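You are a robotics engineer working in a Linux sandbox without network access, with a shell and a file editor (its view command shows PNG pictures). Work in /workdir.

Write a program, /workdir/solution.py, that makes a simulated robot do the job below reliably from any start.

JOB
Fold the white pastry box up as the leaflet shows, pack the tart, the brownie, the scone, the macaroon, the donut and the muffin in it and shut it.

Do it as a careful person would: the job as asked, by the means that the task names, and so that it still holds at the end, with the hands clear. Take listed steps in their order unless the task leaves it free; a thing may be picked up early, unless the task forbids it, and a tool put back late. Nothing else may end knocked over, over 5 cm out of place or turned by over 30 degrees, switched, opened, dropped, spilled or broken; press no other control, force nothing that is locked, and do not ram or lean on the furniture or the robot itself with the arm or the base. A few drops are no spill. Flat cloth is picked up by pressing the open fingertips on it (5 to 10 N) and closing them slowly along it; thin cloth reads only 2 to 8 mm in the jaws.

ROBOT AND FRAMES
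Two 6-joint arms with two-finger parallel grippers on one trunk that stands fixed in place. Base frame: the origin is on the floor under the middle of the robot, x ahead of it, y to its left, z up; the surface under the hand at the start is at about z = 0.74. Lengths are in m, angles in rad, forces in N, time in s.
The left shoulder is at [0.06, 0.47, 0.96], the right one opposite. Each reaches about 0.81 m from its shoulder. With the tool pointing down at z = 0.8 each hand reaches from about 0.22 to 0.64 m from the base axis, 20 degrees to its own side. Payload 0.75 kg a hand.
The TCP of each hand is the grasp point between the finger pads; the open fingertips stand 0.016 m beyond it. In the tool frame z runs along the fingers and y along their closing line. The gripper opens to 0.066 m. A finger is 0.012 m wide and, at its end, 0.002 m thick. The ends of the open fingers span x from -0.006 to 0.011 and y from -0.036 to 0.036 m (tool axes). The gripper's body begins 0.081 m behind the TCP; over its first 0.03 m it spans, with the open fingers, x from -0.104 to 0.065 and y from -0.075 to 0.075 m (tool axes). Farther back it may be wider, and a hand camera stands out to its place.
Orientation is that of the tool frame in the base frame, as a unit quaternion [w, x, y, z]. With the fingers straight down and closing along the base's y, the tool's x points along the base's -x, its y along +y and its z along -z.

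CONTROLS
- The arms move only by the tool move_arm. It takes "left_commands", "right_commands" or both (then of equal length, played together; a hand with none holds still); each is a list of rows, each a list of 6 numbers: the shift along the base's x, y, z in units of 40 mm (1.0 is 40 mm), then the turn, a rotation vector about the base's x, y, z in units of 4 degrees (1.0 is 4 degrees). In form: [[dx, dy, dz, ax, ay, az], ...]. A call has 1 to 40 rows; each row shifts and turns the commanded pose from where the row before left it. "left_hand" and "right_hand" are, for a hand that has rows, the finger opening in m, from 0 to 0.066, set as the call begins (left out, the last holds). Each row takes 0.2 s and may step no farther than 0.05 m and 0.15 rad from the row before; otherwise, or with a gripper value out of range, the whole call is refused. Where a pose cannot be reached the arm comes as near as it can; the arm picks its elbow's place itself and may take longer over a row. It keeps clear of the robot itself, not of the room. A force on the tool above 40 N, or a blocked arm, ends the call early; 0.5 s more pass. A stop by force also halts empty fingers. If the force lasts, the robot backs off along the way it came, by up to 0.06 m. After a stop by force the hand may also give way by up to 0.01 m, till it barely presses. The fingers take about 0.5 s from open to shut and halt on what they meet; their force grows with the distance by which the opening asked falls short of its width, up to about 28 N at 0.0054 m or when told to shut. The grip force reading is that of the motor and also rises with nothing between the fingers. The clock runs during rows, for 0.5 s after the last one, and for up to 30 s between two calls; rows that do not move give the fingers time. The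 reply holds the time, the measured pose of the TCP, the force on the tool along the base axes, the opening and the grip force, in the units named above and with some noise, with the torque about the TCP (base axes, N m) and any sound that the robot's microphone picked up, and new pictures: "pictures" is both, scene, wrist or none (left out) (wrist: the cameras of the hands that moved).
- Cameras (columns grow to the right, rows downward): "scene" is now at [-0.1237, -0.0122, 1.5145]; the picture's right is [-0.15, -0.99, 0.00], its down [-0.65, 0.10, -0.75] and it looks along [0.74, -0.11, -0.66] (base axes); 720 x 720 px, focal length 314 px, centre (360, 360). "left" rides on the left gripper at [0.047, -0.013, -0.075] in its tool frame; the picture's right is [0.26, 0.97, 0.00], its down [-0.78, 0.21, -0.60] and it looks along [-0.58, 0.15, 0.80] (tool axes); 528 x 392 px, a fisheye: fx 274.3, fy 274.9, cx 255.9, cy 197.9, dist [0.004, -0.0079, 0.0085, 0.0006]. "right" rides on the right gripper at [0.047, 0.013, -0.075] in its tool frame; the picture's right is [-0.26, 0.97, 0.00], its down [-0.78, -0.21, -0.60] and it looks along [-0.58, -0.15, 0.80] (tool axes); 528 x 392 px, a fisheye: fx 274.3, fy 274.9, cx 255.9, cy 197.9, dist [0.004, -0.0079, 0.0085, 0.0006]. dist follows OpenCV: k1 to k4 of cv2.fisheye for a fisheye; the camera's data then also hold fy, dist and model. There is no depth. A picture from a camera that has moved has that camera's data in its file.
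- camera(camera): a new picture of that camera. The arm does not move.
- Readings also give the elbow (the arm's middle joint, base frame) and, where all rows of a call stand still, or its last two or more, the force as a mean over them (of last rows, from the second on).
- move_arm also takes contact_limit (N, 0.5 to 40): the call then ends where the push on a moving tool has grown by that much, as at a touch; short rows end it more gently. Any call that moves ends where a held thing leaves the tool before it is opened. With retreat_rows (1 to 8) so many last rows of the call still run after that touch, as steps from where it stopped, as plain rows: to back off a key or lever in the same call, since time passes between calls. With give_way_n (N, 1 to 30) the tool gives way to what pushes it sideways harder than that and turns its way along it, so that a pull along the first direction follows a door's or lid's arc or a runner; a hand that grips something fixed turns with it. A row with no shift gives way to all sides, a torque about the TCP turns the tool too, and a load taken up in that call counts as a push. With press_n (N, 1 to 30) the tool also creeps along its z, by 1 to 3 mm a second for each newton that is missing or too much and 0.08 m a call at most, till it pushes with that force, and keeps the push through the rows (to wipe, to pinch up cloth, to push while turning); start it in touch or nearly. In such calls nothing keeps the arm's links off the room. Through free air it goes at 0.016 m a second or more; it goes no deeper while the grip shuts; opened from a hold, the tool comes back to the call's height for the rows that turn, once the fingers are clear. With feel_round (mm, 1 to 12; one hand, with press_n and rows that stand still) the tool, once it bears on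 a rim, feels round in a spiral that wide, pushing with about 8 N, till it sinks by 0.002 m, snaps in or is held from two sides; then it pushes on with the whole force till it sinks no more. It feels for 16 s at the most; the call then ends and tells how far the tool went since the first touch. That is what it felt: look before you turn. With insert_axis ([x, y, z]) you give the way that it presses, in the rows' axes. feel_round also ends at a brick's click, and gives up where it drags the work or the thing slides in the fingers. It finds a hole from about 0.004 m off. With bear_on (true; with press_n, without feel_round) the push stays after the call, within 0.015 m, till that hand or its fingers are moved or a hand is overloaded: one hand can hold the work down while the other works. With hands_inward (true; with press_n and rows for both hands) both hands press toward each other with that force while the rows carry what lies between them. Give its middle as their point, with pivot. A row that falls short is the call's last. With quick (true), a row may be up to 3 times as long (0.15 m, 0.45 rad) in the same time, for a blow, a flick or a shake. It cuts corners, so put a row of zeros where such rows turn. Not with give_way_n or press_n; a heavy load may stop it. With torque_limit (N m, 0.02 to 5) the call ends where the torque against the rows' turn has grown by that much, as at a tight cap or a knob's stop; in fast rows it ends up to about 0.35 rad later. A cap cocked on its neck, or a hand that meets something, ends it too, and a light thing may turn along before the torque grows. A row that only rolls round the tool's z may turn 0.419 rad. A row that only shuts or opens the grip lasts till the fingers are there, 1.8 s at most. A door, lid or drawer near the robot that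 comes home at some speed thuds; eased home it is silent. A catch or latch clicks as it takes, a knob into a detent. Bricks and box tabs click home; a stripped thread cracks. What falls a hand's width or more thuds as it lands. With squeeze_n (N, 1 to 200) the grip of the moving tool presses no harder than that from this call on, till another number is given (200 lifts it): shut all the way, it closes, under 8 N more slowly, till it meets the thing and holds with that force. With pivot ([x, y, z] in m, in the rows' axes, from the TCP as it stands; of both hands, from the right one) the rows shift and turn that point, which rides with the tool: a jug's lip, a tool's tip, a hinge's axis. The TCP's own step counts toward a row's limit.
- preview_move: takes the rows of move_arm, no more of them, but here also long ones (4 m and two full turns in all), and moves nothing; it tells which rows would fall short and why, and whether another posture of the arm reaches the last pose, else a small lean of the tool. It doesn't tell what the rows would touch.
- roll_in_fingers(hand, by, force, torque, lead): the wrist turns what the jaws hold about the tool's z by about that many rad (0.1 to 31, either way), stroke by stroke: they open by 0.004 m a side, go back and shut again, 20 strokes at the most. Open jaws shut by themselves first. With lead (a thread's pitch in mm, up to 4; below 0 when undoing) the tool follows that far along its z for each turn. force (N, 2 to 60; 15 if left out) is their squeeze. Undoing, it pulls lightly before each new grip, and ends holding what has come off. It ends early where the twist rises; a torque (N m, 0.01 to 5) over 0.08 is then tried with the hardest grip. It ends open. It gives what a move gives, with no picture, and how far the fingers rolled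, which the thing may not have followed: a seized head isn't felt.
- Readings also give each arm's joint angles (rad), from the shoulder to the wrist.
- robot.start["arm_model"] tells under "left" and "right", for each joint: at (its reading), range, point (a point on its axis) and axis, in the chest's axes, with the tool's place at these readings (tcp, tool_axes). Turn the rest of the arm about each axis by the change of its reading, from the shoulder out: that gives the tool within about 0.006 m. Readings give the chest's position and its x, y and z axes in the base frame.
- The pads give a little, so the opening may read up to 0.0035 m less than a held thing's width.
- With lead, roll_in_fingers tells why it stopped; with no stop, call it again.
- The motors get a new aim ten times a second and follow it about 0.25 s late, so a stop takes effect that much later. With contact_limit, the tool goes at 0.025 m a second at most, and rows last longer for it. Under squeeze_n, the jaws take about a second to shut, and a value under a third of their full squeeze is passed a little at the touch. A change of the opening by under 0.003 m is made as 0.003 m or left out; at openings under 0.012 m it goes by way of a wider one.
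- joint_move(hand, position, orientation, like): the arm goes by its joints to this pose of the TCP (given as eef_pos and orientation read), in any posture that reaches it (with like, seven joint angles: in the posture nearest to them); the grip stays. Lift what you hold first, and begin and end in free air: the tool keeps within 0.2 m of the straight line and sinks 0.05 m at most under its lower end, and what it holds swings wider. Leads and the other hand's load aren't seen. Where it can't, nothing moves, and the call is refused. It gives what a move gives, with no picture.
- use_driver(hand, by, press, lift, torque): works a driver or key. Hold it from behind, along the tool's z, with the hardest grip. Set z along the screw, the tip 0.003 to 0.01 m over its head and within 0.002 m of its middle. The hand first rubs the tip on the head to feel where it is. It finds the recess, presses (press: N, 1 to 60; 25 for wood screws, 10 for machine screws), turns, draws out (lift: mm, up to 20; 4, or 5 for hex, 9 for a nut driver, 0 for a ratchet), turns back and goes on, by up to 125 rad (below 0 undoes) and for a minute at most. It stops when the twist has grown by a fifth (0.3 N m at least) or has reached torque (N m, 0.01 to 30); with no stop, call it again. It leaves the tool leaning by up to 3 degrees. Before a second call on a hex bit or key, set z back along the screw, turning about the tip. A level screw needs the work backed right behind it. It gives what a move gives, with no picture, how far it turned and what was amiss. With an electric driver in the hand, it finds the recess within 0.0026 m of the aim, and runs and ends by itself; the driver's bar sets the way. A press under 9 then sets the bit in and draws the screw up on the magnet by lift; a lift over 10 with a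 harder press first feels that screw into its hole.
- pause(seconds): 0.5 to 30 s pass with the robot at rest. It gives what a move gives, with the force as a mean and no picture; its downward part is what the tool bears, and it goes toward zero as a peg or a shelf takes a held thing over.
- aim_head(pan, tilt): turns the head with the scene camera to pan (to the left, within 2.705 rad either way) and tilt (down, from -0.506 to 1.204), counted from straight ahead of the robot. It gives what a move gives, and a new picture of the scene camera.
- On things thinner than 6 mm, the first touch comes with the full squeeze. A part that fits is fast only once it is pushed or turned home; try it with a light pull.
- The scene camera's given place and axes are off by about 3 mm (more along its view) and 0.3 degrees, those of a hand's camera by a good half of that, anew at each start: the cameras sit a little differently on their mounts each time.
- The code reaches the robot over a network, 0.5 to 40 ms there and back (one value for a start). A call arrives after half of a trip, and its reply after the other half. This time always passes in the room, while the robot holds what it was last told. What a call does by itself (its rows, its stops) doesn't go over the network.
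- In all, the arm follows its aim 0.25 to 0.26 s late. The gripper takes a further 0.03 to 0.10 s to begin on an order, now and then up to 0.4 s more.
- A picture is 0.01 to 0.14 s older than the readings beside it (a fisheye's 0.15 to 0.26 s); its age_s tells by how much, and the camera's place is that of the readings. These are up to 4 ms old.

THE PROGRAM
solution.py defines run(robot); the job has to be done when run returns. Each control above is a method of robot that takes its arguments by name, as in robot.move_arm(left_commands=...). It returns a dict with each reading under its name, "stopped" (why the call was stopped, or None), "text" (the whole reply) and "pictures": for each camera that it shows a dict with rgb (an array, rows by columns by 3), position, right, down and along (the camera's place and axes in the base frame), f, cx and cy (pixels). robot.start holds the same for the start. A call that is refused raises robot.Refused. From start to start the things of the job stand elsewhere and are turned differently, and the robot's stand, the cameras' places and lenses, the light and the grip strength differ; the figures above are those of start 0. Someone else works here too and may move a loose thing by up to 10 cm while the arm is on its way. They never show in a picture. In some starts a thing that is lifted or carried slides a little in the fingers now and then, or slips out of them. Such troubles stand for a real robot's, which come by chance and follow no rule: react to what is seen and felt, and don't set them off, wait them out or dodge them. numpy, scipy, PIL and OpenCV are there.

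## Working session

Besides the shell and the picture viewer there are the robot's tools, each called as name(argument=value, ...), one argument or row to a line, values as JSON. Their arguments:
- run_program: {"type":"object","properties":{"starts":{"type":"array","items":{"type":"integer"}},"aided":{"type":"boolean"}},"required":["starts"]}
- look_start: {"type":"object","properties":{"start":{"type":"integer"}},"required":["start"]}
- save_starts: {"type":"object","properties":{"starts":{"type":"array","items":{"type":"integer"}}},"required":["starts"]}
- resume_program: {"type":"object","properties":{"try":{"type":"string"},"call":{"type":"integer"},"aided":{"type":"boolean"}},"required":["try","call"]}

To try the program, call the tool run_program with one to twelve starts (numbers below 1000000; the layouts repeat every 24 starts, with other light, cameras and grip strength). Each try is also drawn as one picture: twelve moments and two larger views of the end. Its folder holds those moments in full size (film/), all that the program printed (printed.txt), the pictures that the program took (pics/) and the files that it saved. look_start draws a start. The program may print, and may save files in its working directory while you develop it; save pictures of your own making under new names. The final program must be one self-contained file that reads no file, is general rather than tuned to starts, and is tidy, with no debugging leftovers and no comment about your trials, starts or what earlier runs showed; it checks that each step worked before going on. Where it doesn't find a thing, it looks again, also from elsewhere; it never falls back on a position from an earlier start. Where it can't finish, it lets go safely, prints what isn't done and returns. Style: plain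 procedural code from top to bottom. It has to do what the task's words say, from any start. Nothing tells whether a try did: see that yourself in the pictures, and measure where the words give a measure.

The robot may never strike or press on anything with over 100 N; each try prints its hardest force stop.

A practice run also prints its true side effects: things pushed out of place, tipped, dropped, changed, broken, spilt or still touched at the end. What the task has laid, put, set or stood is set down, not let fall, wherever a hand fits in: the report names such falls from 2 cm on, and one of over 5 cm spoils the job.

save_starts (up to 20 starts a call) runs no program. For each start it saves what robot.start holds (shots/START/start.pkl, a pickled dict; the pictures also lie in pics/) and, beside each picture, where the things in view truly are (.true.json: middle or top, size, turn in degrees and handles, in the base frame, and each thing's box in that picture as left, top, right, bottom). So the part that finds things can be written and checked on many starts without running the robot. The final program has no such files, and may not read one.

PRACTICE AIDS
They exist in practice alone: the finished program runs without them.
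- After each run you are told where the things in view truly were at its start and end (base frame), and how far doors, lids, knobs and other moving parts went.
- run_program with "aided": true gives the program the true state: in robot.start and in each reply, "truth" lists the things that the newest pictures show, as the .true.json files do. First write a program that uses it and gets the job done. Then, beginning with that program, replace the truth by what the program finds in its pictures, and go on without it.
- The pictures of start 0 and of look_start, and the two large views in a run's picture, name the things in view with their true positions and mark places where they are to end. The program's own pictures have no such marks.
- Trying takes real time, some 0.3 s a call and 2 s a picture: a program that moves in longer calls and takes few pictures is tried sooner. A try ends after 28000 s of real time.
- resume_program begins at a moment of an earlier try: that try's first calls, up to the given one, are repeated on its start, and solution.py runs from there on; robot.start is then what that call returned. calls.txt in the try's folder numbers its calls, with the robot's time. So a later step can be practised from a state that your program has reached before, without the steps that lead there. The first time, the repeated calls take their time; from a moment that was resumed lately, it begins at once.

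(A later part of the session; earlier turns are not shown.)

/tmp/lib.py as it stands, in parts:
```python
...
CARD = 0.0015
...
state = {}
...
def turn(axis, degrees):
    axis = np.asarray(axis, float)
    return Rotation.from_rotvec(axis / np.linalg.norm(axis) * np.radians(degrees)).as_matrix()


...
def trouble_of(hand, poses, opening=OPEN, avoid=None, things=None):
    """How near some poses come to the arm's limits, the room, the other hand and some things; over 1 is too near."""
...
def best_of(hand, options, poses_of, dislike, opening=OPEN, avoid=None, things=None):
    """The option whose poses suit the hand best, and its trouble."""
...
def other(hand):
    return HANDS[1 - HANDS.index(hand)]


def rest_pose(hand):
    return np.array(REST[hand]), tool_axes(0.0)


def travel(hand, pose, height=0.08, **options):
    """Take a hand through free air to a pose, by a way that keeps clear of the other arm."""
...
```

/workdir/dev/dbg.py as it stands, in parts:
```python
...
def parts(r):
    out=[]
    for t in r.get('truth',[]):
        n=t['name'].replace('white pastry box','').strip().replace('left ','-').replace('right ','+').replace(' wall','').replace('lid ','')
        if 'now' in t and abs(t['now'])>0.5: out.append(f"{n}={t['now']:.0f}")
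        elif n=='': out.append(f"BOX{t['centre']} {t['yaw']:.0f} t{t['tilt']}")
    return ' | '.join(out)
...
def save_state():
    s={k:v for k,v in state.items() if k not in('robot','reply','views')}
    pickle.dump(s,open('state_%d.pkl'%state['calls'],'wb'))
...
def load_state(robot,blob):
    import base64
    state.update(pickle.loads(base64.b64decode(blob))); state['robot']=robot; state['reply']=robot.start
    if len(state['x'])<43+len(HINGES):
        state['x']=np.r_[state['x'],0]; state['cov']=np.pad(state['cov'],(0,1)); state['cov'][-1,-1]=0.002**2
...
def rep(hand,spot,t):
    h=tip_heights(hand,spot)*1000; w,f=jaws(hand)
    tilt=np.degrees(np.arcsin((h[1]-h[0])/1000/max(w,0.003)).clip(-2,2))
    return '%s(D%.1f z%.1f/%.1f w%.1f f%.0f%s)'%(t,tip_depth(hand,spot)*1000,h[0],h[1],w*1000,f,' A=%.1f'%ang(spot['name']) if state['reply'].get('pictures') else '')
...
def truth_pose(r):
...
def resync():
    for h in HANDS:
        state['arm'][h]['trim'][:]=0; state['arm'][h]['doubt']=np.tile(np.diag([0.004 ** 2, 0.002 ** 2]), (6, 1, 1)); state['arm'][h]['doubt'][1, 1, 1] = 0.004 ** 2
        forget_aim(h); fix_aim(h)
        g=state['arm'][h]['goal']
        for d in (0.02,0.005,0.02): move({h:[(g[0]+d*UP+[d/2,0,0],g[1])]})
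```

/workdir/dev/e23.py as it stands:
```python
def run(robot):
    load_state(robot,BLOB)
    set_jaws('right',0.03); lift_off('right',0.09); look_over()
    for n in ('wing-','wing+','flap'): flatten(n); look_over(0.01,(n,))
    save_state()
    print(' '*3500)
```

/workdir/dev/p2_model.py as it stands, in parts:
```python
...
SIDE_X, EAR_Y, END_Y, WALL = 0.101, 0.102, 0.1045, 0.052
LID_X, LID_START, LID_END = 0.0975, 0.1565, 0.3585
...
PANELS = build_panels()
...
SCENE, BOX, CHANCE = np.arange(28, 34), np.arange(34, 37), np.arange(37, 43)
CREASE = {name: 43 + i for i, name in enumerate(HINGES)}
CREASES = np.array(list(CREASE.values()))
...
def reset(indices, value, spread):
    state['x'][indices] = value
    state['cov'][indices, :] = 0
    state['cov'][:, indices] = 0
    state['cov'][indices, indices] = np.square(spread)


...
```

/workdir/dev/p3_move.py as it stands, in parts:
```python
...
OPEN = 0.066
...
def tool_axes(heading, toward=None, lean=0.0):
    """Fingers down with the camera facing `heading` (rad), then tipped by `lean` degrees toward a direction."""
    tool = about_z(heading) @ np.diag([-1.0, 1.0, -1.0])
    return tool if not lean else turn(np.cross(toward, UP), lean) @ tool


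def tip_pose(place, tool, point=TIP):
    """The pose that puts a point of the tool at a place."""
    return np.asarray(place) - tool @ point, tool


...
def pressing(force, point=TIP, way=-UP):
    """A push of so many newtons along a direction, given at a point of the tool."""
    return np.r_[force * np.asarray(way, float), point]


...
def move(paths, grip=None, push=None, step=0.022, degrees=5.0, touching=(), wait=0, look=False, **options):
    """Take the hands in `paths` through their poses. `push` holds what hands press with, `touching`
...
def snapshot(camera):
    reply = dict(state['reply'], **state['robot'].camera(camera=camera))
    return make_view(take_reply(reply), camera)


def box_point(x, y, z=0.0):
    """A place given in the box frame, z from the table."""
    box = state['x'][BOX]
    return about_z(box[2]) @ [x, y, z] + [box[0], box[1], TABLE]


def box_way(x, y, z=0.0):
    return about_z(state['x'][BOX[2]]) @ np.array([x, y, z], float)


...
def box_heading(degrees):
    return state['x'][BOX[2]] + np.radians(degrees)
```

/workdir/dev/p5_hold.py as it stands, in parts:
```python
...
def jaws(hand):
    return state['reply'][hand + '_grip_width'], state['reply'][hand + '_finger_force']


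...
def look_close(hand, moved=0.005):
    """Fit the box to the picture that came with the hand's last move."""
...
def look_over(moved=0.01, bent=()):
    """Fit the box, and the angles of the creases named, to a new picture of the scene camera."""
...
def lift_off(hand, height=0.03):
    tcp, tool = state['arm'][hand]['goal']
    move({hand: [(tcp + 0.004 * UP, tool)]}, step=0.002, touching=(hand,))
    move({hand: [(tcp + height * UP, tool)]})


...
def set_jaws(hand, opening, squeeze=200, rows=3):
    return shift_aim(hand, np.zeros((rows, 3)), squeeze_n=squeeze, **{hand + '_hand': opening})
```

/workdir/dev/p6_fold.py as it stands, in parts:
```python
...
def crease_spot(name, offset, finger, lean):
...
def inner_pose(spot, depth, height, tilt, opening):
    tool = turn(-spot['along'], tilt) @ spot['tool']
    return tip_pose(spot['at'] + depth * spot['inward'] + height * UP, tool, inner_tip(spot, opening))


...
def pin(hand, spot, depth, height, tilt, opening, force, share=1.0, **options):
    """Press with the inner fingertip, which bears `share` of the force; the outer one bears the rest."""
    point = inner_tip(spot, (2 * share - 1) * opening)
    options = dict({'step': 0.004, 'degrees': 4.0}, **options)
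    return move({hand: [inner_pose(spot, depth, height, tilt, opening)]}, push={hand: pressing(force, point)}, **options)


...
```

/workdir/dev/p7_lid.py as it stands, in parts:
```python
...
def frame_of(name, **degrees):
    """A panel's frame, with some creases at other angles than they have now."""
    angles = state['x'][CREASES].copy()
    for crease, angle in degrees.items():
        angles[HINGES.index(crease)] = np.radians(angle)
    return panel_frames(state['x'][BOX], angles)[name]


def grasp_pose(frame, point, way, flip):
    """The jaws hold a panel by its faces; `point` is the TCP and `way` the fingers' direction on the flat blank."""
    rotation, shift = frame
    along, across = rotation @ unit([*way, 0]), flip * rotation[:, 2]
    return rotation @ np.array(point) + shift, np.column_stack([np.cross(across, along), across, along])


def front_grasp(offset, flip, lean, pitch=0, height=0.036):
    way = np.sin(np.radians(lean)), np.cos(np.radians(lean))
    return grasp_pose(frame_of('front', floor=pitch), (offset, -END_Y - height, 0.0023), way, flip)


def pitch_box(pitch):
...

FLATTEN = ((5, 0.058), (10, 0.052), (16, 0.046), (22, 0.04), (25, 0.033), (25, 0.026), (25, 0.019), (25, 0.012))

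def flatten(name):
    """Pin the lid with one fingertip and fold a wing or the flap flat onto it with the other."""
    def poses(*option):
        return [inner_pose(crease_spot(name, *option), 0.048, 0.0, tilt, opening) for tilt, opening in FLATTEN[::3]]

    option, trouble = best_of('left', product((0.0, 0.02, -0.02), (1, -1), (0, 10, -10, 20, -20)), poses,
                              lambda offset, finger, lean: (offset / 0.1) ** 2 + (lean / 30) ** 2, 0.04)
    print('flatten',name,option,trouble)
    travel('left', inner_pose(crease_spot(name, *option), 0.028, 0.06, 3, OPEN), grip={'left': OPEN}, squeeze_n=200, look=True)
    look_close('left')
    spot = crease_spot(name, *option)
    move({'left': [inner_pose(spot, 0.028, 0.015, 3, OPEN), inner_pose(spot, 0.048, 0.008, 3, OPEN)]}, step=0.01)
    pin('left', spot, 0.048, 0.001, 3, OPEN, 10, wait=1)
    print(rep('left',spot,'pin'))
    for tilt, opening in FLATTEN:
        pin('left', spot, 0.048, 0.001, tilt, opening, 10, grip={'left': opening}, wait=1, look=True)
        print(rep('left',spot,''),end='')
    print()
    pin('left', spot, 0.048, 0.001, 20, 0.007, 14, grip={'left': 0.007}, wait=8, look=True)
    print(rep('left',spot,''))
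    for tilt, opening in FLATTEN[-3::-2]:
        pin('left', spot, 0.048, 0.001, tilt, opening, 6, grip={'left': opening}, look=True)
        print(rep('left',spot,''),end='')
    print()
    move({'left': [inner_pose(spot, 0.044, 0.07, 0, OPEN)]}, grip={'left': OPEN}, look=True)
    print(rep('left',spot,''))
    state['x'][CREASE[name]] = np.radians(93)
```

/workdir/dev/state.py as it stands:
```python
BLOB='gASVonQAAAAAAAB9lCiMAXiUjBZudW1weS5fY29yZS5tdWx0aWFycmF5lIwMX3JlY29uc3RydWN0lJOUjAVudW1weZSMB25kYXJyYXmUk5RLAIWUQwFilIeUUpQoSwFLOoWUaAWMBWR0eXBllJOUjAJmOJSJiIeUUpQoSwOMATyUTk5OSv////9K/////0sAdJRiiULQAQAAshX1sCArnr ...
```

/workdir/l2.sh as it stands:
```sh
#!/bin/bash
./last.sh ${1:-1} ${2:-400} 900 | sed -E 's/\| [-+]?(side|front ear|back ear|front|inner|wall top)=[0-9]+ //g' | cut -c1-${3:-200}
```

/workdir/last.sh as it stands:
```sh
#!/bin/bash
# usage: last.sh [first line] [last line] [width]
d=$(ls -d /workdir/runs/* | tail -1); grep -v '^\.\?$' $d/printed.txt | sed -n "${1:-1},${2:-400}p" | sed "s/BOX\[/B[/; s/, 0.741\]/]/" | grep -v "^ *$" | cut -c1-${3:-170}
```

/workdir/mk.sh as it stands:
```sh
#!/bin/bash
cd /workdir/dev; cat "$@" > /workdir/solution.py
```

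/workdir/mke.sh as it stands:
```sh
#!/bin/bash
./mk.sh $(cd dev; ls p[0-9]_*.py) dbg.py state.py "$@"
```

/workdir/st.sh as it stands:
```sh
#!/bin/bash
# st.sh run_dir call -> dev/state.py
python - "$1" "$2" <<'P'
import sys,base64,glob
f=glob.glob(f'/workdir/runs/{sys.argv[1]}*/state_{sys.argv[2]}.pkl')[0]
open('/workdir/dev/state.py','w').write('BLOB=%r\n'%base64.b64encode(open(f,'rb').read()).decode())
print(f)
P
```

```bash
cd /workdir && ./l2.sh 1 60 400
```

```text
314 over B[0.394, 0.146] 0 t0 | flap=71 | -wing=62 share 0.92 [394.  151.9   4.5] [0.5 6.2 0.5] []
flatten wing- (0.0, -1, 0) 0.11744432500822403
   look 95 0.68 step [ 3.   2.  22.7] vs truth [ 3.5  8.2 22.7]
pin(D47.3 z1.2/4.5 w65.1 f0)
(D45.1 z1.4/6.8 w57.5 f0 A=70.3)(D43.6 z1.4/10.9 w51.6 f0 A=81.3)(D43.8 z1.6/14.6 w45.6 f0 A=92.8)(D43.8 z1.9/16.7 w38.9 f0 A=98.5)(D43.1 z1.9/15.7 w32.1 f0 A=98.0)(D43.4 z1.8/12.7 w25.1 f0 A=99.4)(D43.1 z1.9/9.6 w17.8 f0 A=102.6)(D43.7 z1.8/6.3 w10.5 f0 A=103.8)
(D43.7 z1.6/4.0 w7.0 f0 A=104.1)
(D48.9 z1.9/12.6 w25.9 f0 A=82.7)(D50.5 z1.8/16.5 w40.2 f0 A=61.8)(D50.5 z1.7/10.4 w52.4 f1 A=61.8)
(D42.9 z70.3/70.4 w65.9 f0 A=61.8)
331 over B[0.419, 0.14] -4 t0 | -wing=62 | flap=71 share 0.91 [417.  147.5 -90.9] [ -1.6   7.7 -15. ] [93]
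flatten wing+ (0.0, 1, -20) 0.2373807340507517
   look 43 0.64 step [  1.    2.  -12.9] vs truth [ -0.9   9.7 -28.7]
pin(D49.4 z0.5/4.1 w65.9 f0)
(D46.2 z0.5/5.7 w57.5 f0 A=71.1)(D45.1 z0.6/10.1 w51.0 f0 A=83.4)(D44.7 z0.9/13.9 w45.6 f0 A=94.6)(D45.4 z1.3/16.2 w38.9 f0 A=103.2)(D45.4 z1.5/15.3 w32.4 f0 A=106.4)(D45.5 z1.3/12.4 w25.9 f0 A=106.5)(D44.9 z1.5/9.6 w18.4 f0 A=105.3)(D46.6 z1.7/6.8 w11.9 f0 A=105.8)
(D48.2 z1.1/3.7 w7.3 f0 A=103.5)
(D48.4 z1.4/12.7 w26.7 f0 A=81.9)(D48.1 z1.4/16.4 w39.7 f0 A=63.5)(D48.3 z0.9/10.0 w51.8 f1 A=63.5)
(D44.2 z66.0/65.7 w65.9 f0 A=63.5)
348 over B[0.399, 0.137] 1 t0 | +wing=64 | flap=71 share 0.90 [398.  143.1   5.1] [-1.1  6.2 -6.3] [77]
flatten flap (0.0, 1, 0) 0.005845397569611079
   look 24 0.65 step [-1.6  0.2 12.3] vs truth [-2.5  6.1  6.1]
pin(D48.3 z0.8/4.3 w65.6 f0)
(D45.9 z0.6/5.8 w57.0 f0 A=78.4)(D45.1 z0.9/9.9 w51.6 f0 A=89.3)(D44.6 z1.0/13.7 w45.1 f0 A=101.3)(D44.4 z1.3/16.3 w39.7 f0 A=110.8)(D44.4 z1.5/15.1 w32.1 f0 A=115.0)(D43.7 z1.4/12.6 w25.9 f0 A=115.6)(D44.8 z1.4/9.3 w18.4 f0 A=115.4)(D44.5 z1.5/6.8 w12.2 f0 A=115.4)
(D42.6 z1.0/3.1 w5.7 f0 A=110.7)
(D49.0 z1.6/12.6 w25.9 f0 A=84.3)(D49.8 z1.3/16.3 w39.7 f0 A=71.2)(D50.9 z0.9/10.1 w52.1 f1 A=71.1)
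(D43.8 z69.9/70.0 w65.9 f0 A=71.1)
365 over B[0.403, 0.09] 1 t0 | flap=71 | -wing=62 | +wing=63 share 0.89 [403.2  97.2  11.7] [ 0.6  6.6 -1.8] [76]
```

```bash
cd /workdir && python - <<'P'
s=open('dev/p7_lid.py').read()
s=s.replace("0.048, 0.001, 3, OPEN, 10,","0.048, 0.0, 3, OPEN, 20,").replace("0.048, 0.001, tilt, opening, 10,","0.049, 0.0, tilt, opening, 20,").replace("0.048, 0.001, 20, 0.007, 14,","0.048, 0.0, 20, 0.007, 20,")
s=s.replace("        print(rep('left',spot,''),end='')\n    print()\n    pin","        print(rep('left',spot,''),state['reply']['left_ft_force'])\n    pin")
open('dev/p7_lid.py','w').write(s)
P
sed -i "s/('wing-','wing+','flap')/('wing-','flap')/" dev/e23.py; ./mke.sh e23.py
```

```text
(no output)
```

resume_program(
  try="060_start5",
  call=310,
  aided=true,
)

```text
start 5: the program ran to its end; ended at 600 s after 38 calls; force stops 1, the hardest at 49 N; side effects: none; picture: runs/062_start5/film.png
truly, at the start (base frame, m): white pastry box middle [0.415, 0.226, 0.741], turned -4.0 degrees; tart middle [0.314, -0.241, 0.751], turned -155.0 degrees; white pastry box inside top [0.415, 0.227, 0.742], turned -4.0 degrees; brownie middle [0.333, -0.323, 0.751], turned -35.0 degrees; scone middle [0.337, -0.135, 0.753], turned -80.0 degrees; macaroon middle [0.547, -0.065, 0.754], turned -7.0 degrees; donut middle [0.428, -0.306, 0.75], turned 150.0 degrees; muffin middle [0.493, -0.182, 0.755], turned 65.0 degrees; white pastry box left front ear middle [0.28, 0.103, 0.741], turned to -0.0 degrees (shut 90.0, open 0.0); white pastry box front wall middle [0.406, 0.095, 0.741], turned to -0.0 degrees (shut 90.0, open 0.0); white pastry box wall top middle [0.405, 0.067, 0.741], turned to -0.0 degrees (shut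 90.0, open 0.0); white pastry box inner wall middle [0.403, 0.039, 0.741], turned to -0.0 degrees (shut 90.0, open 0.0); white pastry box left side middle [0.288, 0.234, 0.741], turned to 0.0 degrees (shut 90.0, open 0.0); white pastry box right front ear middle [0.533, 0.086, 0.741], turned to -0.0 degrees (shut 90.0, open 0.0); white pastry box right side middle [0.542, 0.217, 0.741], turned to 0.0 degrees (shut 90.0, open 0.0); white pastry box left back ear middle [0.298, 0.364, 0.741], turned to 0.0 degrees (shut 90.0, open 0.0)
truly, at the end (base frame, m): white pastry box middle [0.407, 0.136, 0.741], turned -1.0 degrees; tart middle [0.314, -0.241, 0.751], turned -155.0 degrees; white pastry box inside top [0.407, 0.137, 0.742], turned -1.0 degrees; brownie middle [0.333, -0.323, 0.751], turned -35.0 degrees; scone middle [0.337, -0.135, 0.753], turned -80.0 degrees; macaroon middle [0.547, -0.065, 0.754], turned -7.0 degrees; donut middle [0.428, -0.306, 0.75], turned 150.0 degrees; muffin middle [0.493, -0.182, 0.755], turned 65.0 degrees; white pastry box lid flap middle [0.412, 0.491, 0.763], turned to 99.0 degrees (shut 90.0, open 0.0); white pastry box wall top middle [0.406, 0.033, 0.793], turned to 87.4 degrees (shut 90.0, open 0.0); white pastry box lid middle [0.41, 0.393, 0.741], turned to 0.0 degrees (shut 90.0, open 0.0); white pastry box inner wall middle [0.406, 0.036, 0.768], turned to 91.8 degrees (shut 90.0, open 0.0); white pastry box front wall middle [0.406, 0.031, 0.767], turned to 89.5 degrees (shut 90.0, open 0.0); white pastry box left lid wing middle [0.314, 0.398, 0.762], turned to 94.1 degrees (shut 90.0, open 0.0); white pastry box left side middle [0.306, 0.137, 0.767], turned to 90.4 degrees (shut 90.0, open 0.0); white pastry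 box right lid wing middle [0.517, 0.396, 0.76], turned to 63.2 degrees (shut 90.0, open 0.0)
truly, parts that move: white pastry box left front ear turns from 90 (shut) to 0 (open) degrees: -0 at the start, -0 to 89.6 on the way, 89.6 at the end; white pastry box front wall turns from 90 (shut) to 0 (open) degrees: -0 at the start, -0 to 89.5 on the way, 89.5 at the end; white pastry box wall top turns from 90 (shut) to 0 (open) degrees: -0 at the start, -0 to 87.9 on the way, 87.4 at the end; white pastry box inner wall turns from 90 (shut) to 0 (open) degrees: -0 at the start, -0 to 92.6 on the way, 91.8 at the end; white pastry box left side turns from 90 (shut) to 0 (open) degrees: 0 at the start, 0 to 90.4 on the way, 90.4 at the end; white pastry box right front ear turns from 90 (shut) to 0 (open) degrees: -0 at the start, -0 to 89.6 on the way, 89.6 at the end; white pastry box right side turns from 90 (shut) to 0 (open) degrees: 0 at the start, 0 to 90.8 on the way, 90.8 at the end; white pastry box left back ear turns from 90 (shut) to 0 (open) degrees: 0 at the start, 0 to 77.5 on the way, 77.5 at the end
```

```bash
cd /workdir && ./l2.sh 1 60 200
```

```text
314 over B[0.394, 0.146] 0 t0 | flap=71 share 0.90 [394.1 152.    4.5] [ 0.5  6.4 -0.4] []
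flatten wing- (0.0, -1, 0) 0.1171801245615927
   look 95 0.75 step [ 1.8  1.6 16.2] vs truth [ 2.3  7.9 15.9]
pin(D48.6 z1.3/4.4 w65.1 f0)
(D47.1 z1.5/6.6 w57.8 f0 A=73.1) [-8.1, -0.5, 20.7]
(D45.3 z1.3/10.5 w51.0 f0 A=86.0) [-8.3, 0.2, 18.7]
(D44.9 z1.5/14.4 w45.4 f0 A=98.5) [-10.5, 0.4, 18.0]
(D43.9 z1.7/16.9 w39.4 f0 A=112.2) [-12.1, 0.1, 19.7]
(D42.6 z1.7/15.8 w32.4 f0 A=127.1) [-12.0, -0.2, 18.5]
(D41.2 z1.7/12.6 w24.8 f0 A=142.8) [-14.1, 0.7, 24.1]
(D40.7 z1.8/9.2 w17.0 f0 A=159.5) [-18.2, 0.4, 22.6]
(D42.6 z1.6/7.9 w14.3 f9 A=162.8) [-18.8, 1.5, 26.4]
(D44.6 z1.6/7.1 w15.4 f31 A=164.4)
  !! 327 ['stopped in row 2 (left hand): the force on the tool passed its limit at 49 N (the readings are from after the stop); the commanded pose is now the mea']
(D46.1 z2.2/10.0 w21.3 f0 A=154.4)(D51.4 z2.0/16.5 w40.2 f1 A=102.6)(D52.0 z1.5/9.8 w52.1 f0 A=94.1)
(D43.8 z68.8/69.1 w65.9 f0 A=94.1)
331 over B[0.404, 0.145] -1 t0 | -wing=94 share 0.89 [403.  151.4 -19.2] [-0.7  6.7 -6.6] [93]
flatten flap (0.0, 1, 0) 0.0
   look 23 0.64 step [-0.   0.2 15.4] vs truth [-0.8  6.8  8.9]
pin(D48.7 z0.1/3.9 w65.9 f0)
(D46.9 z0.3/5.8 w57.2 f0 A=79.3) [-8.5, 3.2, 25.4]
(D46.4 z0.5/9.7 w51.3 f0 A=91.3) [-8.9, 4.2, 22.7]
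(D46.1 z0.8/13.8 w45.6 f0 A=107.3) [-8.7, 4.1, 21.9]
(D45.3 z1.1/16.0 w38.6 f0 A=126.1) [-7.7, 5.2, 19.8]
(D44.1 z1.1/14.7 w31.6 f0 A=139.7) [-6.6, 6.4, 18.4]
(D43.3 z0.8/11.6 w24.8 f0 A=152.1) [-3.7, 6.8, 20.7]
(D42.6 z1.1/8.5 w17.3 f0 A=163.9) [-8.5, 8.9, 20.8]
(D42.0 z1.1/5.6 w10.5 f0 A=171.3) [-8.4, 8.0, 19.1]
(D41.9 z1.0/4.6 w10.0 f11 A=172.0)
(D47.0 z1.5/12.6 w25.9 f0 A=150.1)(D48.5 z0.9/16.0 w39.4 f0 A=117.2)(D51.4 z0.6/10.2 w52.7 f1 A=99.0)
(D44.4 z69.3/69.6 w65.6 f0 A=99.0)
348 over B[0.407, 0.136] -1 t0 | flap=99 | -wing=94 | +wing=63 share 0.93 [406.3 142.6 -10.6] [-0.7  6.7  1.5] [103]
```

```bash
cd /workdir; python - <<'P'
s=open('dev/p7_lid.py').read()
i=s.index('FLATTEN = ')
s=s[:i]+'''FLATTEN = ((0.051, 5, 0.06), (0.053, 11, 0.054), (0.055, 17, 0.049), (0.057, 22, 0.044), (0.058, 25, 0.038), (0.058, 23, 0.031),
           (0.058, 19, 0.025), (0.057, 15, 0.021))


def flatten(name):
    """Pin the lid with one fingertip and fold a wing or the flap flat onto it with the other."""
    def poses(*option):
        return [inner_pose(crease_spot(name, *option), depth, 0.0, tilt, opening) for depth, tilt, opening in FLATTEN[::2]]

    option, trouble = best_of('left', product((0.0, 0.02, -0.02), (1, -1), (0, 10, -10, 20, -20)), poses,
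                              lambda offset, finger, lean: (offset / 0.1) ** 2 + (lean / 30) ** 2, 0.04)
    print('flatten',name,option,trouble)
    travel('left', inner_pose(crease_spot(name, *option), 0.028, 0.06, 3, OPEN), grip={'left': OPEN}, squeeze_n=200, look=True)
    look_close('left')
    spot = crease_spot(name, *option)
    move({'left': [inner_pose(spot, 0.028, 0.015, 3, OPEN), inner_pose(spot, 0.05, 0.008, 3, OPEN)]}, step=0.01)
    pin('left', spot, 0.05, 0.0, 3, OPEN, 20, wait=1)
    print(rep('left',spot,'pin'))
    for depth, tilt, opening in FLATTEN:
        pin('left', spot, depth, 0.0, tilt, opening, 20, grip={'left': opening}, wait=1, look=True)
        print(rep('left',spot,''),state['reply']['left_ft_force'])
    for depth, tilt, opening in FLATTEN[-3::-3]:
        pin('left', spot, depth - 0.006, 0.0, tilt, opening, 6, grip={'left': opening}, look=True)
    move({'left': [inner_pose(spot, 0.044, 0.07, 0, OPEN)]}, grip={'left': OPEN}, look=True)
    print(rep('left',spot,''))
    state['x'][CREASE[name]] = np.radians(95)


def lifting_grasp(name, y, slope, flip, back, out=0.0):
    side = PANELS[name][2][0]
    way = np.array([-side * np.sin(np.radians(slope)), -np.cos(np.radians(slope))])
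    point = np.array([side * (LID_X + 0.026), y]) - out * way
    return grasp_pose(frame_of(name, back=back), (*point, 0.0), way, flip)


def raise_lid(most=90):
    option, trouble = best_of('left', product(('wing-', 'wing+'), (0.29, 0.26), (45, 55, 65), (1, -1)),
                              lambda *o: [lifting_grasp(*o, back) for back in (0, 30, 60, most)],
                              lambda name, y, slope, flip: 0.0, 0.01)
    print('raise',option,trouble)
    travel('left', lifting_grasp(*option, 0, 0.06), grip={'left': 0.03}, squeeze_n=200, look=True)
    look_close('left')
    move({'left': [lifting_grasp(*option, 0)]}, step=0.01)
    set_jaws('left', 0.0, 200, 4)
    print('  grasp',jaws('left'))
    move({'left': [lifting_grasp(*option, back) for back in np.linspace(0, most, 19)[1:]]}, touching=('left',), degrees=5.1, wait=4, look=True)
    print('  end',jaws('left'),parts(state['reply'])); snapshot('scene'); print(parts(state['reply']))
    move({'left': [lifting_grasp(*option, back) for back in np.linspace(most, 45, 10)[1:]]}, touching=('left',), degrees=5.1)
    set_jaws('left', 0.025)
    move({'left': [lifting_grasp(*option, 45, 0.07)]})
    state['x'][CREASE['back']] = np.radians(42)
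'''
open('dev/p7_lid.py','w').write(s)
P
./st.sh 062 348; cat > dev/e23.py <<'E'
def run(robot):
    load_state(robot,BLOB); resync()
    for n in ('wing+',): flatten(n); look_over(0.01,(n,))
    save_state()
    raise_lid(); look_over(0.01,('back','lid')); save_state()
    print(' '*3500)
E
./mke.sh e23.py
```

```text
/workdir/runs/062_start5/state_348.pkl
```

resume_program(
  try="062_start5",
  call=348,
  aided=true,
)

```text
start 5: the program ran to its end; ended at 650 s after 32 calls; force stops 1, the hardest at 49 N; side effects: none; picture: runs/063_start5/film.png
truly, at the start (base frame, m): white pastry box middle [0.415, 0.226, 0.741], turned -4.0 degrees; tart middle [0.314, -0.241, 0.751], turned -155.0 degrees; white pastry box inside top [0.415, 0.227, 0.742], turned -4.0 degrees; brownie middle [0.333, -0.323, 0.751], turned -35.0 degrees; scone middle [0.337, -0.135, 0.753], turned -80.0 degrees; macaroon middle [0.547, -0.065, 0.754], turned -7.0 degrees; donut middle [0.428, -0.306, 0.75], turned 150.0 degrees; muffin middle [0.493, -0.182, 0.755], turned 65.0 degrees; white pastry box left front ear middle [0.28, 0.103, 0.741], turned to -0.0 degrees (shut 90.0, open 0.0); white pastry box front wall middle [0.406, 0.095, 0.741], turned to -0.0 degrees (shut 90.0, open 0.0); white pastry box wall top middle [0.405, 0.067, 0.741], turned to -0.0 degrees (shut 90.0, open 0.0); white pastry box inner wall middle [0.403, 0.039, 0.741], turned to -0.0 degrees (shut 90.0, open 0.0); white pastry box left side middle [0.288, 0.234, 0.741], turned to 0.0 degrees (shut 90.0, open 0.0); white pastry box right front ear middle [0.533, 0.086, 0.741], turned to -0.0 degrees (shut 90.0, open 0.0); white pastry box right side middle [0.542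, 0.217, 0.741], turned to 0.0 degrees (shut 90.0, open 0.0); white pastry box left back ear middle [0.298, 0.364, 0.741], turned to 0.0 degrees (shut 90.0, open 0.0)
truly, at the end (base frame, m): white pastry box middle [0.399, 0.135, 0.741], turned 1.0 degrees; tart middle [0.314, -0.241, 0.751], turned -155.0 degrees; white pastry box inside top [0.399, 0.136, 0.742], turned 1.0 degrees; brownie middle [0.333, -0.323, 0.751], turned -35.0 degrees; scone middle [0.337, -0.135, 0.753], turned -80.0 degrees; macaroon middle [0.547, -0.065, 0.754], turned -7.0 degrees; donut middle [0.428, -0.306, 0.75], turned 150.0 degrees; muffin middle [0.493, -0.182, 0.755], turned 65.0 degrees; white pastry box wall top middle [0.401, 0.032, 0.793], turned to 87.4 degrees (shut 90.0, open 0.0); white pastry box left front ear middle [0.329, 0.031, 0.767], turned to 89.6 degrees (shut 90.0, open 0.0); white pastry box inner wall middle [0.401, 0.035, 0.768], turned to 91.8 degrees (shut 90.0, open 0.0); white pastry box front wall middle [0.401, 0.03, 0.767], turned to 89.5 degrees (shut 90.0, open 0.0); white pastry box left side middle [0.299, 0.133, 0.767], turned to 90.4 degrees (shut 90.0, open 0.0); white pastry box left lid wing middle [0.293, 0.395, 0.762], turned to 78.6 degrees (shut 90.0, open 0.0); white pastry box left back ear middle [0.324, 0.242, 0.767], turned to 77.4 degrees (shut 90.0, open 0.0); white pastry box right side middle [0.5, 0.137, 0.767], turned to 90.8 degrees (shut 90.0, open 0.0)
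truly, parts that move: white pastry box left front ear turns from 90 (shut) to 0 (open) degrees: -0 at the start, -0 to 89.6 on the way, 89.6 at the end; white pastry box front wall turns from 90 (shut) to 0 (open) degrees: -0 at the start, -0 to 89.5 on the way, 89.5 at the end; white pastry box wall top turns from 90 (shut) to 0 (open) degrees: -0 at the start, -0 to 87.9 on the way, 87.4 at the end; white pastry box inner wall turns from 90 (shut) to 0 (open) degrees: -0 at the start, -0 to 92.6 on the way, 91.8 at the end; white pastry box left side turns from 90 (shut) to 0 (open) degrees: 0 at the start, 0 to 90.4 on the way, 90.4 at the end; white pastry box right front ear turns from 90 (shut) to 0 (open) degrees: -0 at the start, -0 to 89.6 on the way, 89.6 at the end; white pastry box right side turns from 90 (shut) to 0 (open) degrees: 0 at the start, 0 to 90.8 on the way, 90.8 at the end; white pastry box left back ear turns from 90 (shut) to 0 (open) degrees: 0 at the start, 0 to 77.5 on the way, 77.4 at the end
```

```bash
cd /workdir && ./l2.sh 1 60 200
```

```text
flatten wing+ (0.0, 1, -20) 0.12155308836027906
   look 45 0.62 step [  1.7   0.4 -18.7] vs truth [  0.8   7.3 -17. ]
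pin(D51.2 z0.1/3.6 w65.6 f0)
(D50.3 z0.5/5.7 w58.9 f0 A=74.1) [12.7, -2.7, 12.4]
(D50.8 z0.9/11.1 w52.9 f0 A=87.5) [12.6, -4.2, 10.6]
(D53.5 z1.2/15.4 w47.8 f0 A=99.0) [13.2, -3.0, 10.4]
(D56.1 z1.5/17.6 w42.7 f0 A=111.0) [12.3, -3.1, 11.1]
(D57.4 z1.8/17.5 w37.0 f0 A=124.0) [11.9, -3.1, 11.3]
(D58.0 z1.8/13.9 w30.5 f0 A=140.5) [-1.6, 2.7, 15.7]
(D57.2 z1.5/9.4 w24.3 f0 A=156.2) [-1.7, 2.0, 15.3]
(D57.1 z1.6/7.0 w20.5 f0 A=165.6) [-3.4, 2.3, 16.6]
(D43.9 z69.3/69.2 w65.9 f0 A=86.0)
371 over B[0.4, 0.135] 0 t0 | +wing=86 | flap=99 share 0.70 [432.8 142.5  19.9] [32.8  7.4 11.1] [96]
raise ('wing-', 0.29, 45, -1) 0.6148597025635528
   look 0 0.00 step [0. 0. 0.] vs truth [32.9  7.3 10.9]
  grasp (0.0, 24.2)
  !! 375 ['left hand out of reach, approached as far as the arm can: row 19 (row 19: the arm would meet the other arm; short by 0.008 m and 0.052 rad)']
  end (0.0, 24.2) B[0.399, 0.135] 1 t0 | -wing=79
B[0.399, 0.135] 1 t0 | -wing=79
380 over B[0.399, 0.135] 1 t0 | -wing=79 share 0.52 [432.9 142.7  31. ] [33.7  7.7 14.1] [39, -2]
```

```bash
cd /workdir && ls runs/063_start5/pics | grep scene.png | tail -4; python - <<'P'
from PIL import Image
import glob
fs=sorted(glob.glob('runs/063_start5/pics/*scene.png'))[-3:]
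Image.open(fs[0]).crop((130,200,430,400)).resize((900,600),Image.BICUBIC).save('pics/m.png')
P
```

```text
410_scene.png
433_scene.png
438_scene.png
442_scene.png
```

View /workdir/pics/m.png

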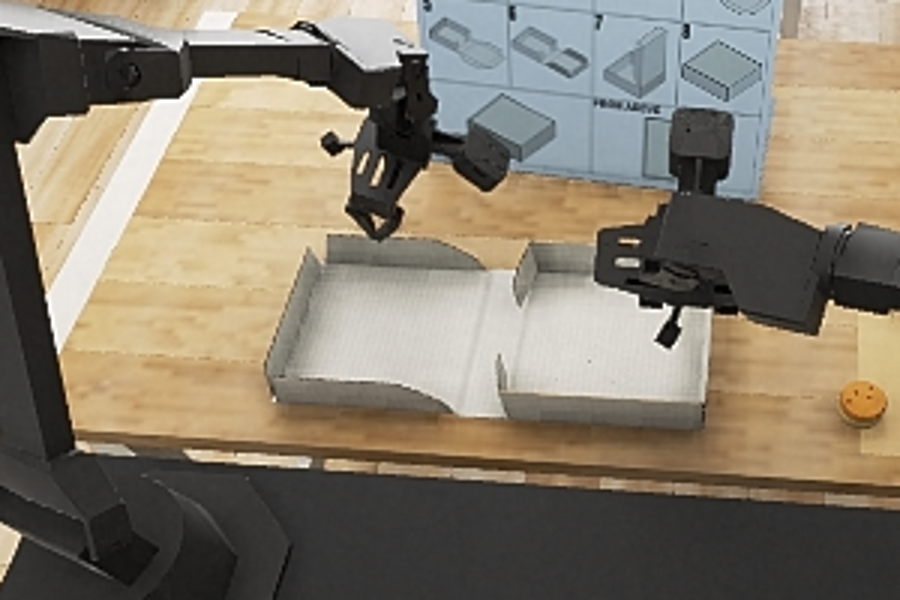

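```bash
cd /workdir; cat >> dev/dbg.py <<'E'

def cheat(bias=(0,0.0065,0.003)):
    snapshot('scene'); b,A=truth_pose(state['reply']); state['x'][CREASES]=A; reset(BOX,b+bias,[0.002,0.002,0.01]); print(state['calls'],'cheat',parts(state['reply']))
E
./st.sh 063 371; cat > dev/e23.py <<'E'
def push_pose(back,lid,y,heading,lean,off=0.002):
    rotation,shift=frame_of('lid',back=back,lid=lid)
    return tip_pose(rotation@[0,y,-off]+shift,tool_axes(box_heading(heading),box_way(0,-1),lean))
def run(robot):
    load_state(robot,BLOB); cheat()
    travel('right',rest_pose('right'),height=0.12)
    raise_lid(); cheat(); save_state()
    option=pitch_box(0)
    path=[(b,0,85-(b-45)*0.6) for b in range(45,91,5)]+[(90,l,58-l*0.6) for l in range(5,91,5)]
    for hd in (-90,90):
        print(hd,[round(trouble_of('left',[push_pose(b,l,0.32,hd,lean)],0.0),1) for b,l,lean in path[::3]])
    travel('left',push_pose(35,0,0.40,-90,85,0.02),height=0.2,grip={'left':0.0})
    move({'left':[push_pose(35,0,0.32,-90,85,0.02)]})
    save_state()
    for i in range(0,len(path),2):
        b,l,lean=path[i]
        move({'left':[push_pose(b,l,0.32,-90,lean)]},touching=('left',),step=0.01,look=True)
        snapshot('scene'); print(b,l,parts(state['reply']))
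        if l==55: set_jaws('right',0.02); lift_off('right',0.03); move({'right':[(state['arm']['right']['goal'][0]+[0,-0.1,0.03],state['arm']['right']['goal'][1])]}); save_state()
    move({'left':[push_pose(90,90,0.32,-90,4)]},push={'left':pressing(12)},wait=4,look=True); print(parts(state['reply']))
    lift_off('left',0.1); snapshot('scene'); print(parts(state['reply']))
    print(' '*3500)
E
./mke.sh e23.py
```

```text
/workdir/runs/063_start5/state_371.pkl
```

resume_program(
  try="063_start5",
  call=371,
  aided=true,
)

```text
start 5: the program ran to its end; ended at 697 s after 52 calls; force stops 0; side effects: none; picture: runs/064_start5/film.png
truly, at the start (base frame, m): white pastry box middle [0.415, 0.226, 0.741], turned -4.0 degrees; tart middle [0.314, -0.241, 0.751], turned -155.0 degrees; white pastry box inside top [0.415, 0.227, 0.742], turned -4.0 degrees; brownie middle [0.333, -0.323, 0.751], turned -35.0 degrees; scone middle [0.337, -0.135, 0.753], turned -80.0 degrees; macaroon middle [0.547, -0.065, 0.754], turned -7.0 degrees; donut middle [0.428, -0.306, 0.75], turned 150.0 degrees; muffin middle [0.493, -0.182, 0.755], turned 65.0 degrees; white pastry box left front ear middle [0.28, 0.103, 0.741], turned to -0.0 degrees (shut 90.0, open 0.0); white pastry box front wall middle [0.406, 0.095, 0.741], turned to -0.0 degrees (shut 90.0, open 0.0); white pastry box wall top middle [0.405, 0.067, 0.741], turned to -0.0 degrees (shut 90.0, open 0.0); white pastry box inner wall middle [0.403, 0.039, 0.741], turned to -0.0 degrees (shut 90.0, open 0.0); white pastry box left side middle [0.288, 0.234, 0.741], turned to 0.0 degrees (shut 90.0, open 0.0); white pastry box right front ear middle [0.533, 0.086, 0.741], turned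 to -0.0 degrees (shut 90.0, open 0.0); white pastry box right side middle [0.542, 0.217, 0.741], turned to 0.0 degrees (shut 90.0, open 0.0); white pastry box left back ear middle [0.298, 0.364, 0.741], turned to 0.0 degrees (shut 90.0, open 0.0)
truly, at the end (base frame, m): white pastry box middle [0.402, 0.113, 0.742], turned 2.0 degrees; tart middle [0.314, -0.241, 0.751], turned -155.0 degrees; white pastry box inside top [0.402, 0.114, 0.743], turned 2.0 degrees; brownie middle [0.333, -0.323, 0.751], turned -35.0 degrees; scone middle [0.337, -0.135, 0.753], turned -80.0 degrees; macaroon middle [0.547, -0.065, 0.754], turned -7.0 degrees; donut middle [0.428, -0.306, 0.75], turned 150.0 degrees; white pastry box wall top middle [0.405, 0.01, 0.793], turned to 87.5 degrees (shut 90.0, open 0.0); white pastry box front wall middle [0.405, 0.008, 0.767], turned to 89.5 degrees (shut 90.0, open 0.0); white pastry box inner wall middle [0.405, 0.013, 0.768], turned to 91.7 degrees (shut 90.0, open 0.0); white pastry box left front ear middle [0.333, 0.008, 0.767], turned to 89.6 degrees (shut 90.0, open 0.0); white pastry box right side middle [0.503, 0.115, 0.768], turned to 90.2 degrees (shut 90.0, open 0.0); white pastry box left side middle [0.301, 0.11, 0.768], turned to 90.2 degrees (shut 90.0, open 0.0); white pastry box right back ear middle [0.473, 0.223, 0.768], turned to 77.8 degrees (shut 90.0, open 0.0); white pastry box back wall middle [0.398, 0.244, 0.742], turned to -2.5 degrees (shut 90.0, open 0.0); white pastry box lid middle [0.395, 0.367, 0.768], turned to 17.4 degrees (shut 90.0, open 0.0)
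truly, parts that move: white pastry box left front ear turns from 90 (shut) to 0 (open) degrees: -0 at the start, -0 to 89.6 on the way, 89.6 at the end; white pastry box front wall turns from 90 (shut) to 0 (open) degrees: -0 at the start, -0 to 89.8 on the way, 89.5 at the end; white pastry box wall top turns from 90 (shut) to 0 (open) degrees: -0 at the start, -0 to 88.1 on the way, 87.5 at the end; white pastry box inner wall turns from 90 (shut) to 0 (open) degrees: -0 at the start, -0 to 92.5 on the way, 91.7 at the end; white pastry box left side turns from 90 (shut) to 0 (open) degrees: 0 at the start, 0 to 90.4 on the way, 90.2 at the end; white pastry box right front ear turns from 90 (shut) to 0 (open) degrees: -0 at the start, -0 to 89.6 on the way, 89.6 at the end; white pastry box right side turns from 90 (shut) to 0 (open) degrees: 0 at the start, 0 to 90.8 on the way, 90.2 at the end; white pastry box left back ear turns from 90 (shut) to 0 (open) degrees: 0 at the start, 0 to 77.6 on the way, 77.6 at the end
```

```bash
cd /workdir && ./l2.sh 1 60 200
```

```text
372 cheat B[0.4, 0.135] 0 t0 | +wing=86 | flap=99 | -side=90
raise ('wing-', 0.26, 55, 1) 0.634603067243178
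   look 142 0.70 step [ 1.  -0.1  5.5] vs truth [1.5 6.  9.5]
  grasp (0.0008, 30.9)
  end (0.0008, 30.7) B[0.406, 0.09, 0.759] 4 t10 | -wing=89 | lid=72 | flap=99 | back=7 | +wing=86 | +back ear=78
B[0.406, 0.09, 0.759] 4 t10 | -wing=89 | lid=72 | flap=99 | back=7 | +wing=86 | +back ear=78
382 cheat B[0.402, 0.119, 0.742] 1 t1 | -wing=90 | lid=17 | flap=99 | back=-3 | +wing=86 | -side=90
pitch (-0.03, 1, 20) 0.3810545845564198
   look 53 0.73 step [-0.4 -0.1  7.1] vs truth [-0.2  6.7 11.2]
  grasp (0.0054, 31.0)
-90 [np.float64(0.7), np.float64(0.5), np.float64(0.1), np.float64(0.0), np.float64(0.0), np.float64(0.0), np.float64(0.0), np.float64(0.0), np.float64(0.0), np.float64(0.1)]
90 [np.float64(0.0), np.float64(0.0), np.float64(0.0), np.float64(0.0), np.float64(0.0), np.float64(0.0), np.float64(0.0), np.float64(0.0), np.float64(0.2), np.float64(0.3)]
45 0 B[0.402, 0.119, 0.742] 1 t0 | flap=99 | lid=17
55 0 B[0.402, 0.119, 0.742] 1 t0 | flap=99 | lid=17
65 0 B[0.402, 0.119, 0.742] 1 t0 | lid=17
75 0 B[0.402, 0.119, 0.742] 1 t0 | lid=17
85 0 B[0.402, 0.119, 0.742] 1 t0 | -back ear=78
90 5 B[0.402, 0.119, 0.742] 1 t0 | +back ear=78
90 15 B[0.402, 0.119, 0.742] 1 t0 | +back ear=78
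90 25 B[0.402, 0.119, 0.742] 1 t0 | +back ear=78
90 35 B[0.402, 0.119, 0.742] 1 t0 | +back ear=78
90 45 B[0.402, 0.119, 0.742] 1 t0 | back=-2
90 55 B[0.402, 0.119, 0.742] 1 t0 | back=-2
90 65 B[0.402, 0.113, 0.742] 2 t0 | back=-2
90 75 B[0.402, 0.113, 0.742] 2 t0 | back=-2
90 85 B[0.402, 0.113, 0.742] 2 t0 | back=-2
B[0.402, 0.113, 0.742] 2 t0 | back=-2
B[0.402, 0.113, 0.742] 2 t0 | back=-2
```

```bash
cd /workdir; python - <<'P'
s=open('dev/p7_lid.py').read()
i=s.index('def lifting_grasp')
s=s[:i]+'''def upended(pose, degrees):
    """A pose turned with the tray about the back crease, the front going up."""
    swing, crease = turn(box_way(-1, 0), degrees), box_point(0, END_Y, CARD)
    return crease + swing @ (pose[0] - crease), swing @ pose[1]


def raise_back(most=92):
    """Crease the back wall: the tray is stood on its back while the lid stays on the table."""
    option, trouble = best_of('left', product((0.0, -0.02, 0.02), (1, -1), range(-30, 31, 10)),
                              lambda *o: [upended(front_grasp(*o), angle) for angle in (0, 30, 60, most)],
                              lambda offset, flip, lean: (offset / 0.06) ** 2 + (lean / 50) ** 2, 0.01)
    print('raise',option,trouble)
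    travel('left', front_grasp(*option, 0, 0.085), grip={'left': 0.03}, squeeze_n=200, look=True)
    look_close('left')
    pose = front_grasp(*option)
    move({'left': [pose]}, step=0.01)
    set_jaws('left', 0.0, 200, 4)
    print('  grasp',jaws('left'))
    move({'left': [upended(pose, angle) for angle in np.linspace(0, most, 20)[1:]]}, touching=('left',), wait=10, look=True)
    print('  end',jaws('left'),parts(state['reply'])); snapshot('scene'); print(parts(state['reply']))
    move({'left': [upended(pose, angle) for angle in np.linspace(most, 0, 20)[1:]]}, touching=('left',))
    set_jaws('left', 0.03)
    move({'left': [front_grasp(*option, 0, 0.085)]})
    state['x'][CREASE['back']] = np.radians(40)
'''
open('dev/p7_lid.py','w').write(s)
P
sed -i 's/raise_lid()/raise_back()/; s/    option=pitch_box(0)/    travel("left",rest_pose("left"),height=0.28); option=pitch_box(0)/; /for hd in/,+1d; s/push_pose(35,/push_pose(30,/g; s/height=0.2,/height=0.27,/' dev/e23.py; ./mke.sh e23.py
```

```text
(no output)
```

resume_program(
  try="063_start5",
  call=371,
  aided=true,
)

```text
start 5: the program ran to its end; ended at 705 s after 53 calls; force stops 2, the hardest at 46 N; side effects: none; picture: runs/065_start5/film.png
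truly, at the start (base frame, m): white pastry box middle [0.415, 0.226, 0.741], turned -4.0 degrees; tart middle [0.314, -0.241, 0.751], turned -155.0 degrees; white pastry box inside top [0.415, 0.227, 0.742], turned -4.0 degrees; brownie middle [0.333, -0.323, 0.751], turned -35.0 degrees; scone middle [0.337, -0.135, 0.753], turned -80.0 degrees; macaroon middle [0.547, -0.065, 0.754], turned -7.0 degrees; donut middle [0.428, -0.306, 0.75], turned 150.0 degrees; muffin middle [0.493, -0.182, 0.755], turned 65.0 degrees; white pastry box left front ear middle [0.28, 0.103, 0.741], turned to -0.0 degrees (shut 90.0, open 0.0); white pastry box front wall middle [0.406, 0.095, 0.741], turned to -0.0 degrees (shut 90.0, open 0.0); white pastry box wall top middle [0.405, 0.067, 0.741], turned to -0.0 degrees (shut 90.0, open 0.0); white pastry box inner wall middle [0.403, 0.039, 0.741], turned to -0.0 degrees (shut 90.0, open 0.0); white pastry box left side middle [0.288, 0.234, 0.741], turned to 0.0 degrees (shut 90.0, open 0.0); white pastry box right front ear middle [0.533, 0.086, 0.741], turned to -0.0 degrees (shut 90.0, open 0.0); white pastry box right side middle [0.542, 0.217, 0.741], turned to 0.0 degrees (shut 90.0, open 0.0); white pastry box left back ear middle [0.298, 0.364, 0.741], turned to 0.0 degrees (shut 90.0, open 0.0)
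truly, at the end (base frame, m): white pastry box middle [0.402, 0.22, 0.741], turned -1.0 degrees; tart middle [0.314, -0.241, 0.751], turned -155.0 degrees; white pastry box inside top [0.402, 0.221, 0.742], turned -1.0 degrees; brownie middle [0.333, -0.323, 0.751], turned -35.0 degrees; scone middle [0.337, -0.135, 0.753], turned -80.0 degrees; macaroon middle [0.547, -0.065, 0.754], turned -7.0 degrees; donut middle [0.428, -0.306, 0.75], turned 150.0 degrees; muffin middle [0.493, -0.182, 0.755], turned 65.0 degrees; white pastry box inner wall middle [0.399, 0.101, 0.79], turned to 60.2 degrees (shut 90.0, open 0.0); white pastry box wall top middle [0.399, 0.077, 0.778], turned to 55.3 degrees (shut 90.0, open 0.0); white pastry box front wall middle [0.399, 0.096, 0.759], turned to 42.3 degrees (shut 90.0, open 0.0); white pastry box left front ear middle [0.326, 0.116, 0.768], turned to 84.0 degrees (shut 90.0, open 0.0); white pastry box right front ear middle [0.473, 0.113, 0.768], turned to 84.0 degrees (shut 90.0, open 0.0); white pastry box left side middle [0.299, 0.222, 0.767], turned to 86.9 degrees (shut 90.0, open 0.0); white pastry box right side middle [0.504, 0.218, 0.767], turned to 86.8 degrees (shut 90.0, open 0.0); white pastry box left back ear middle [0.328, 0.329, 0.768], turned to 77.9 degrees (shut 90.0, open 0.0)
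truly, parts that move: white pastry box left front ear turns from 90 (shut) to 0 (open) degrees: -0 at the start, -0 to 90 on the way, 84 at the end; white pastry box front wall turns from 90 (shut) to 0 (open) degrees: -0 at the start, -0 to 90.5 on the way, 42.3 at the end; white pastry box wall top turns from 90 (shut) to 0 (open) degrees: -0 at the start, -0 to 88.4 on the way, 55.3 at the end; white pastry box inner wall turns from 90 (shut) to 0 (open) degrees: -0 at the start, -0 to 123.8 on the way, 60.2 at the end; white pastry box left side turns from 90 (shut) to 0 (open) degrees: 0 at the start, 0 to 90.4 on the way, 86.9 at the end; white pastry box right front ear turns from 90 (shut) to 0 (open) degrees: -0 at the start, -0 to 84.5 on the way, 84 at the end; white pastry box right side turns from 90 (shut) to 0 (open) degrees: 0 at the start, 0 to 90.8 on the way, 86.8 at the end; white pastry box left back ear turns from 90 (shut) to 0 (open) degrees: 0 at the start, 0 to 81.4 on the way, 77.9 at the end
```

```bash
cd /workdir && ./l2.sh 1 60 200
```

```text
372 cheat B[0.4, 0.135] 0 t0 | +wing=86 | flap=99
raise (0.0, 1, 10) 0.16176518169436377
   look 81 0.63 step [-1.8  2.9  1.5] vs truth [-1.6  9.6  4.5]
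  grasp (0.0054, 31.6)
  !! 377 ['stopped in row 19 (left hand): the force on the tool passed its limit at 41 N (the readings are from after the stop); the commanded pose is now the me']
  end (0.0111, 30.8) B[0.4, 0.247, 0.882] -1 t72 | +back ear=80
B[0.4, 0.247, 0.882] -1 t72 | +back ear=80
  !! 379 ['stopped in row 4 (left hand): the force on the tool passed its limit at 46 N (the readings are from after the stop); the commanded pose is now the mea']
382 cheat B[0.398, 0.184] -2 t0 | -back ear=78
pitch (0.0, 1, 0) 0.13388463247009405
   look 63 0.59 step [-0.   4.3  6.6] vs truth [-0.3 10.5 12.8]
  grasp (0.0, 21.6)
  !! 387 ['left hand out of reach, approached as far as the arm can: row 25 (row 25: joint 5 at its end (1 is at the shoulder); short by 0.006 m and 0.035 rad)']
45 0 B[0.402, 0.213] -1 t0 | flap=85 | lid=30 | -wing=94 | +wing=86
55 0 B[0.402, 0.211] -1 t0 | flap=79 | lid=41 | -wing=94
65 0 B[0.402, 0.211] -1 t0 | flap=75 | lid=49 | -wing=94
75 0 B[0.402, 0.211] -1 t0 | flap=70 | lid=56 | -wing=94
85 0 B[0.402, 0.211] -1 t0 | flap=66 | lid=62 | -wing=94
90 5 B[0.401, 0.211] -1 t0 | flap=63 | lid=70 | -wing=94
90 15 B[0.401, 0.211] -1 t0 | -back ear=78
90 25 B[0.401, 0.211] -1 t0 | -back ear=78
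90 35 B[0.401, 0.211] -1 t0 | -back ear=78
90 45 B[0.401, 0.211] -1 t0 | -back ear=78
90 55 B[0.401, 0.211] -1 t0 | -back ear=78
90 65 B[0.402, 0.22] -1 t0 | +back ear=78
90 75 B[0.402, 0.22] -1 t0 | +back ear=78
90 85 B[0.402, 0.22] -1 t0 | +back ear=78
B[0.402, 0.22] -1 t0 | +back ear=78
B[0.402, 0.22] -1 t0 | +back ear=78
```

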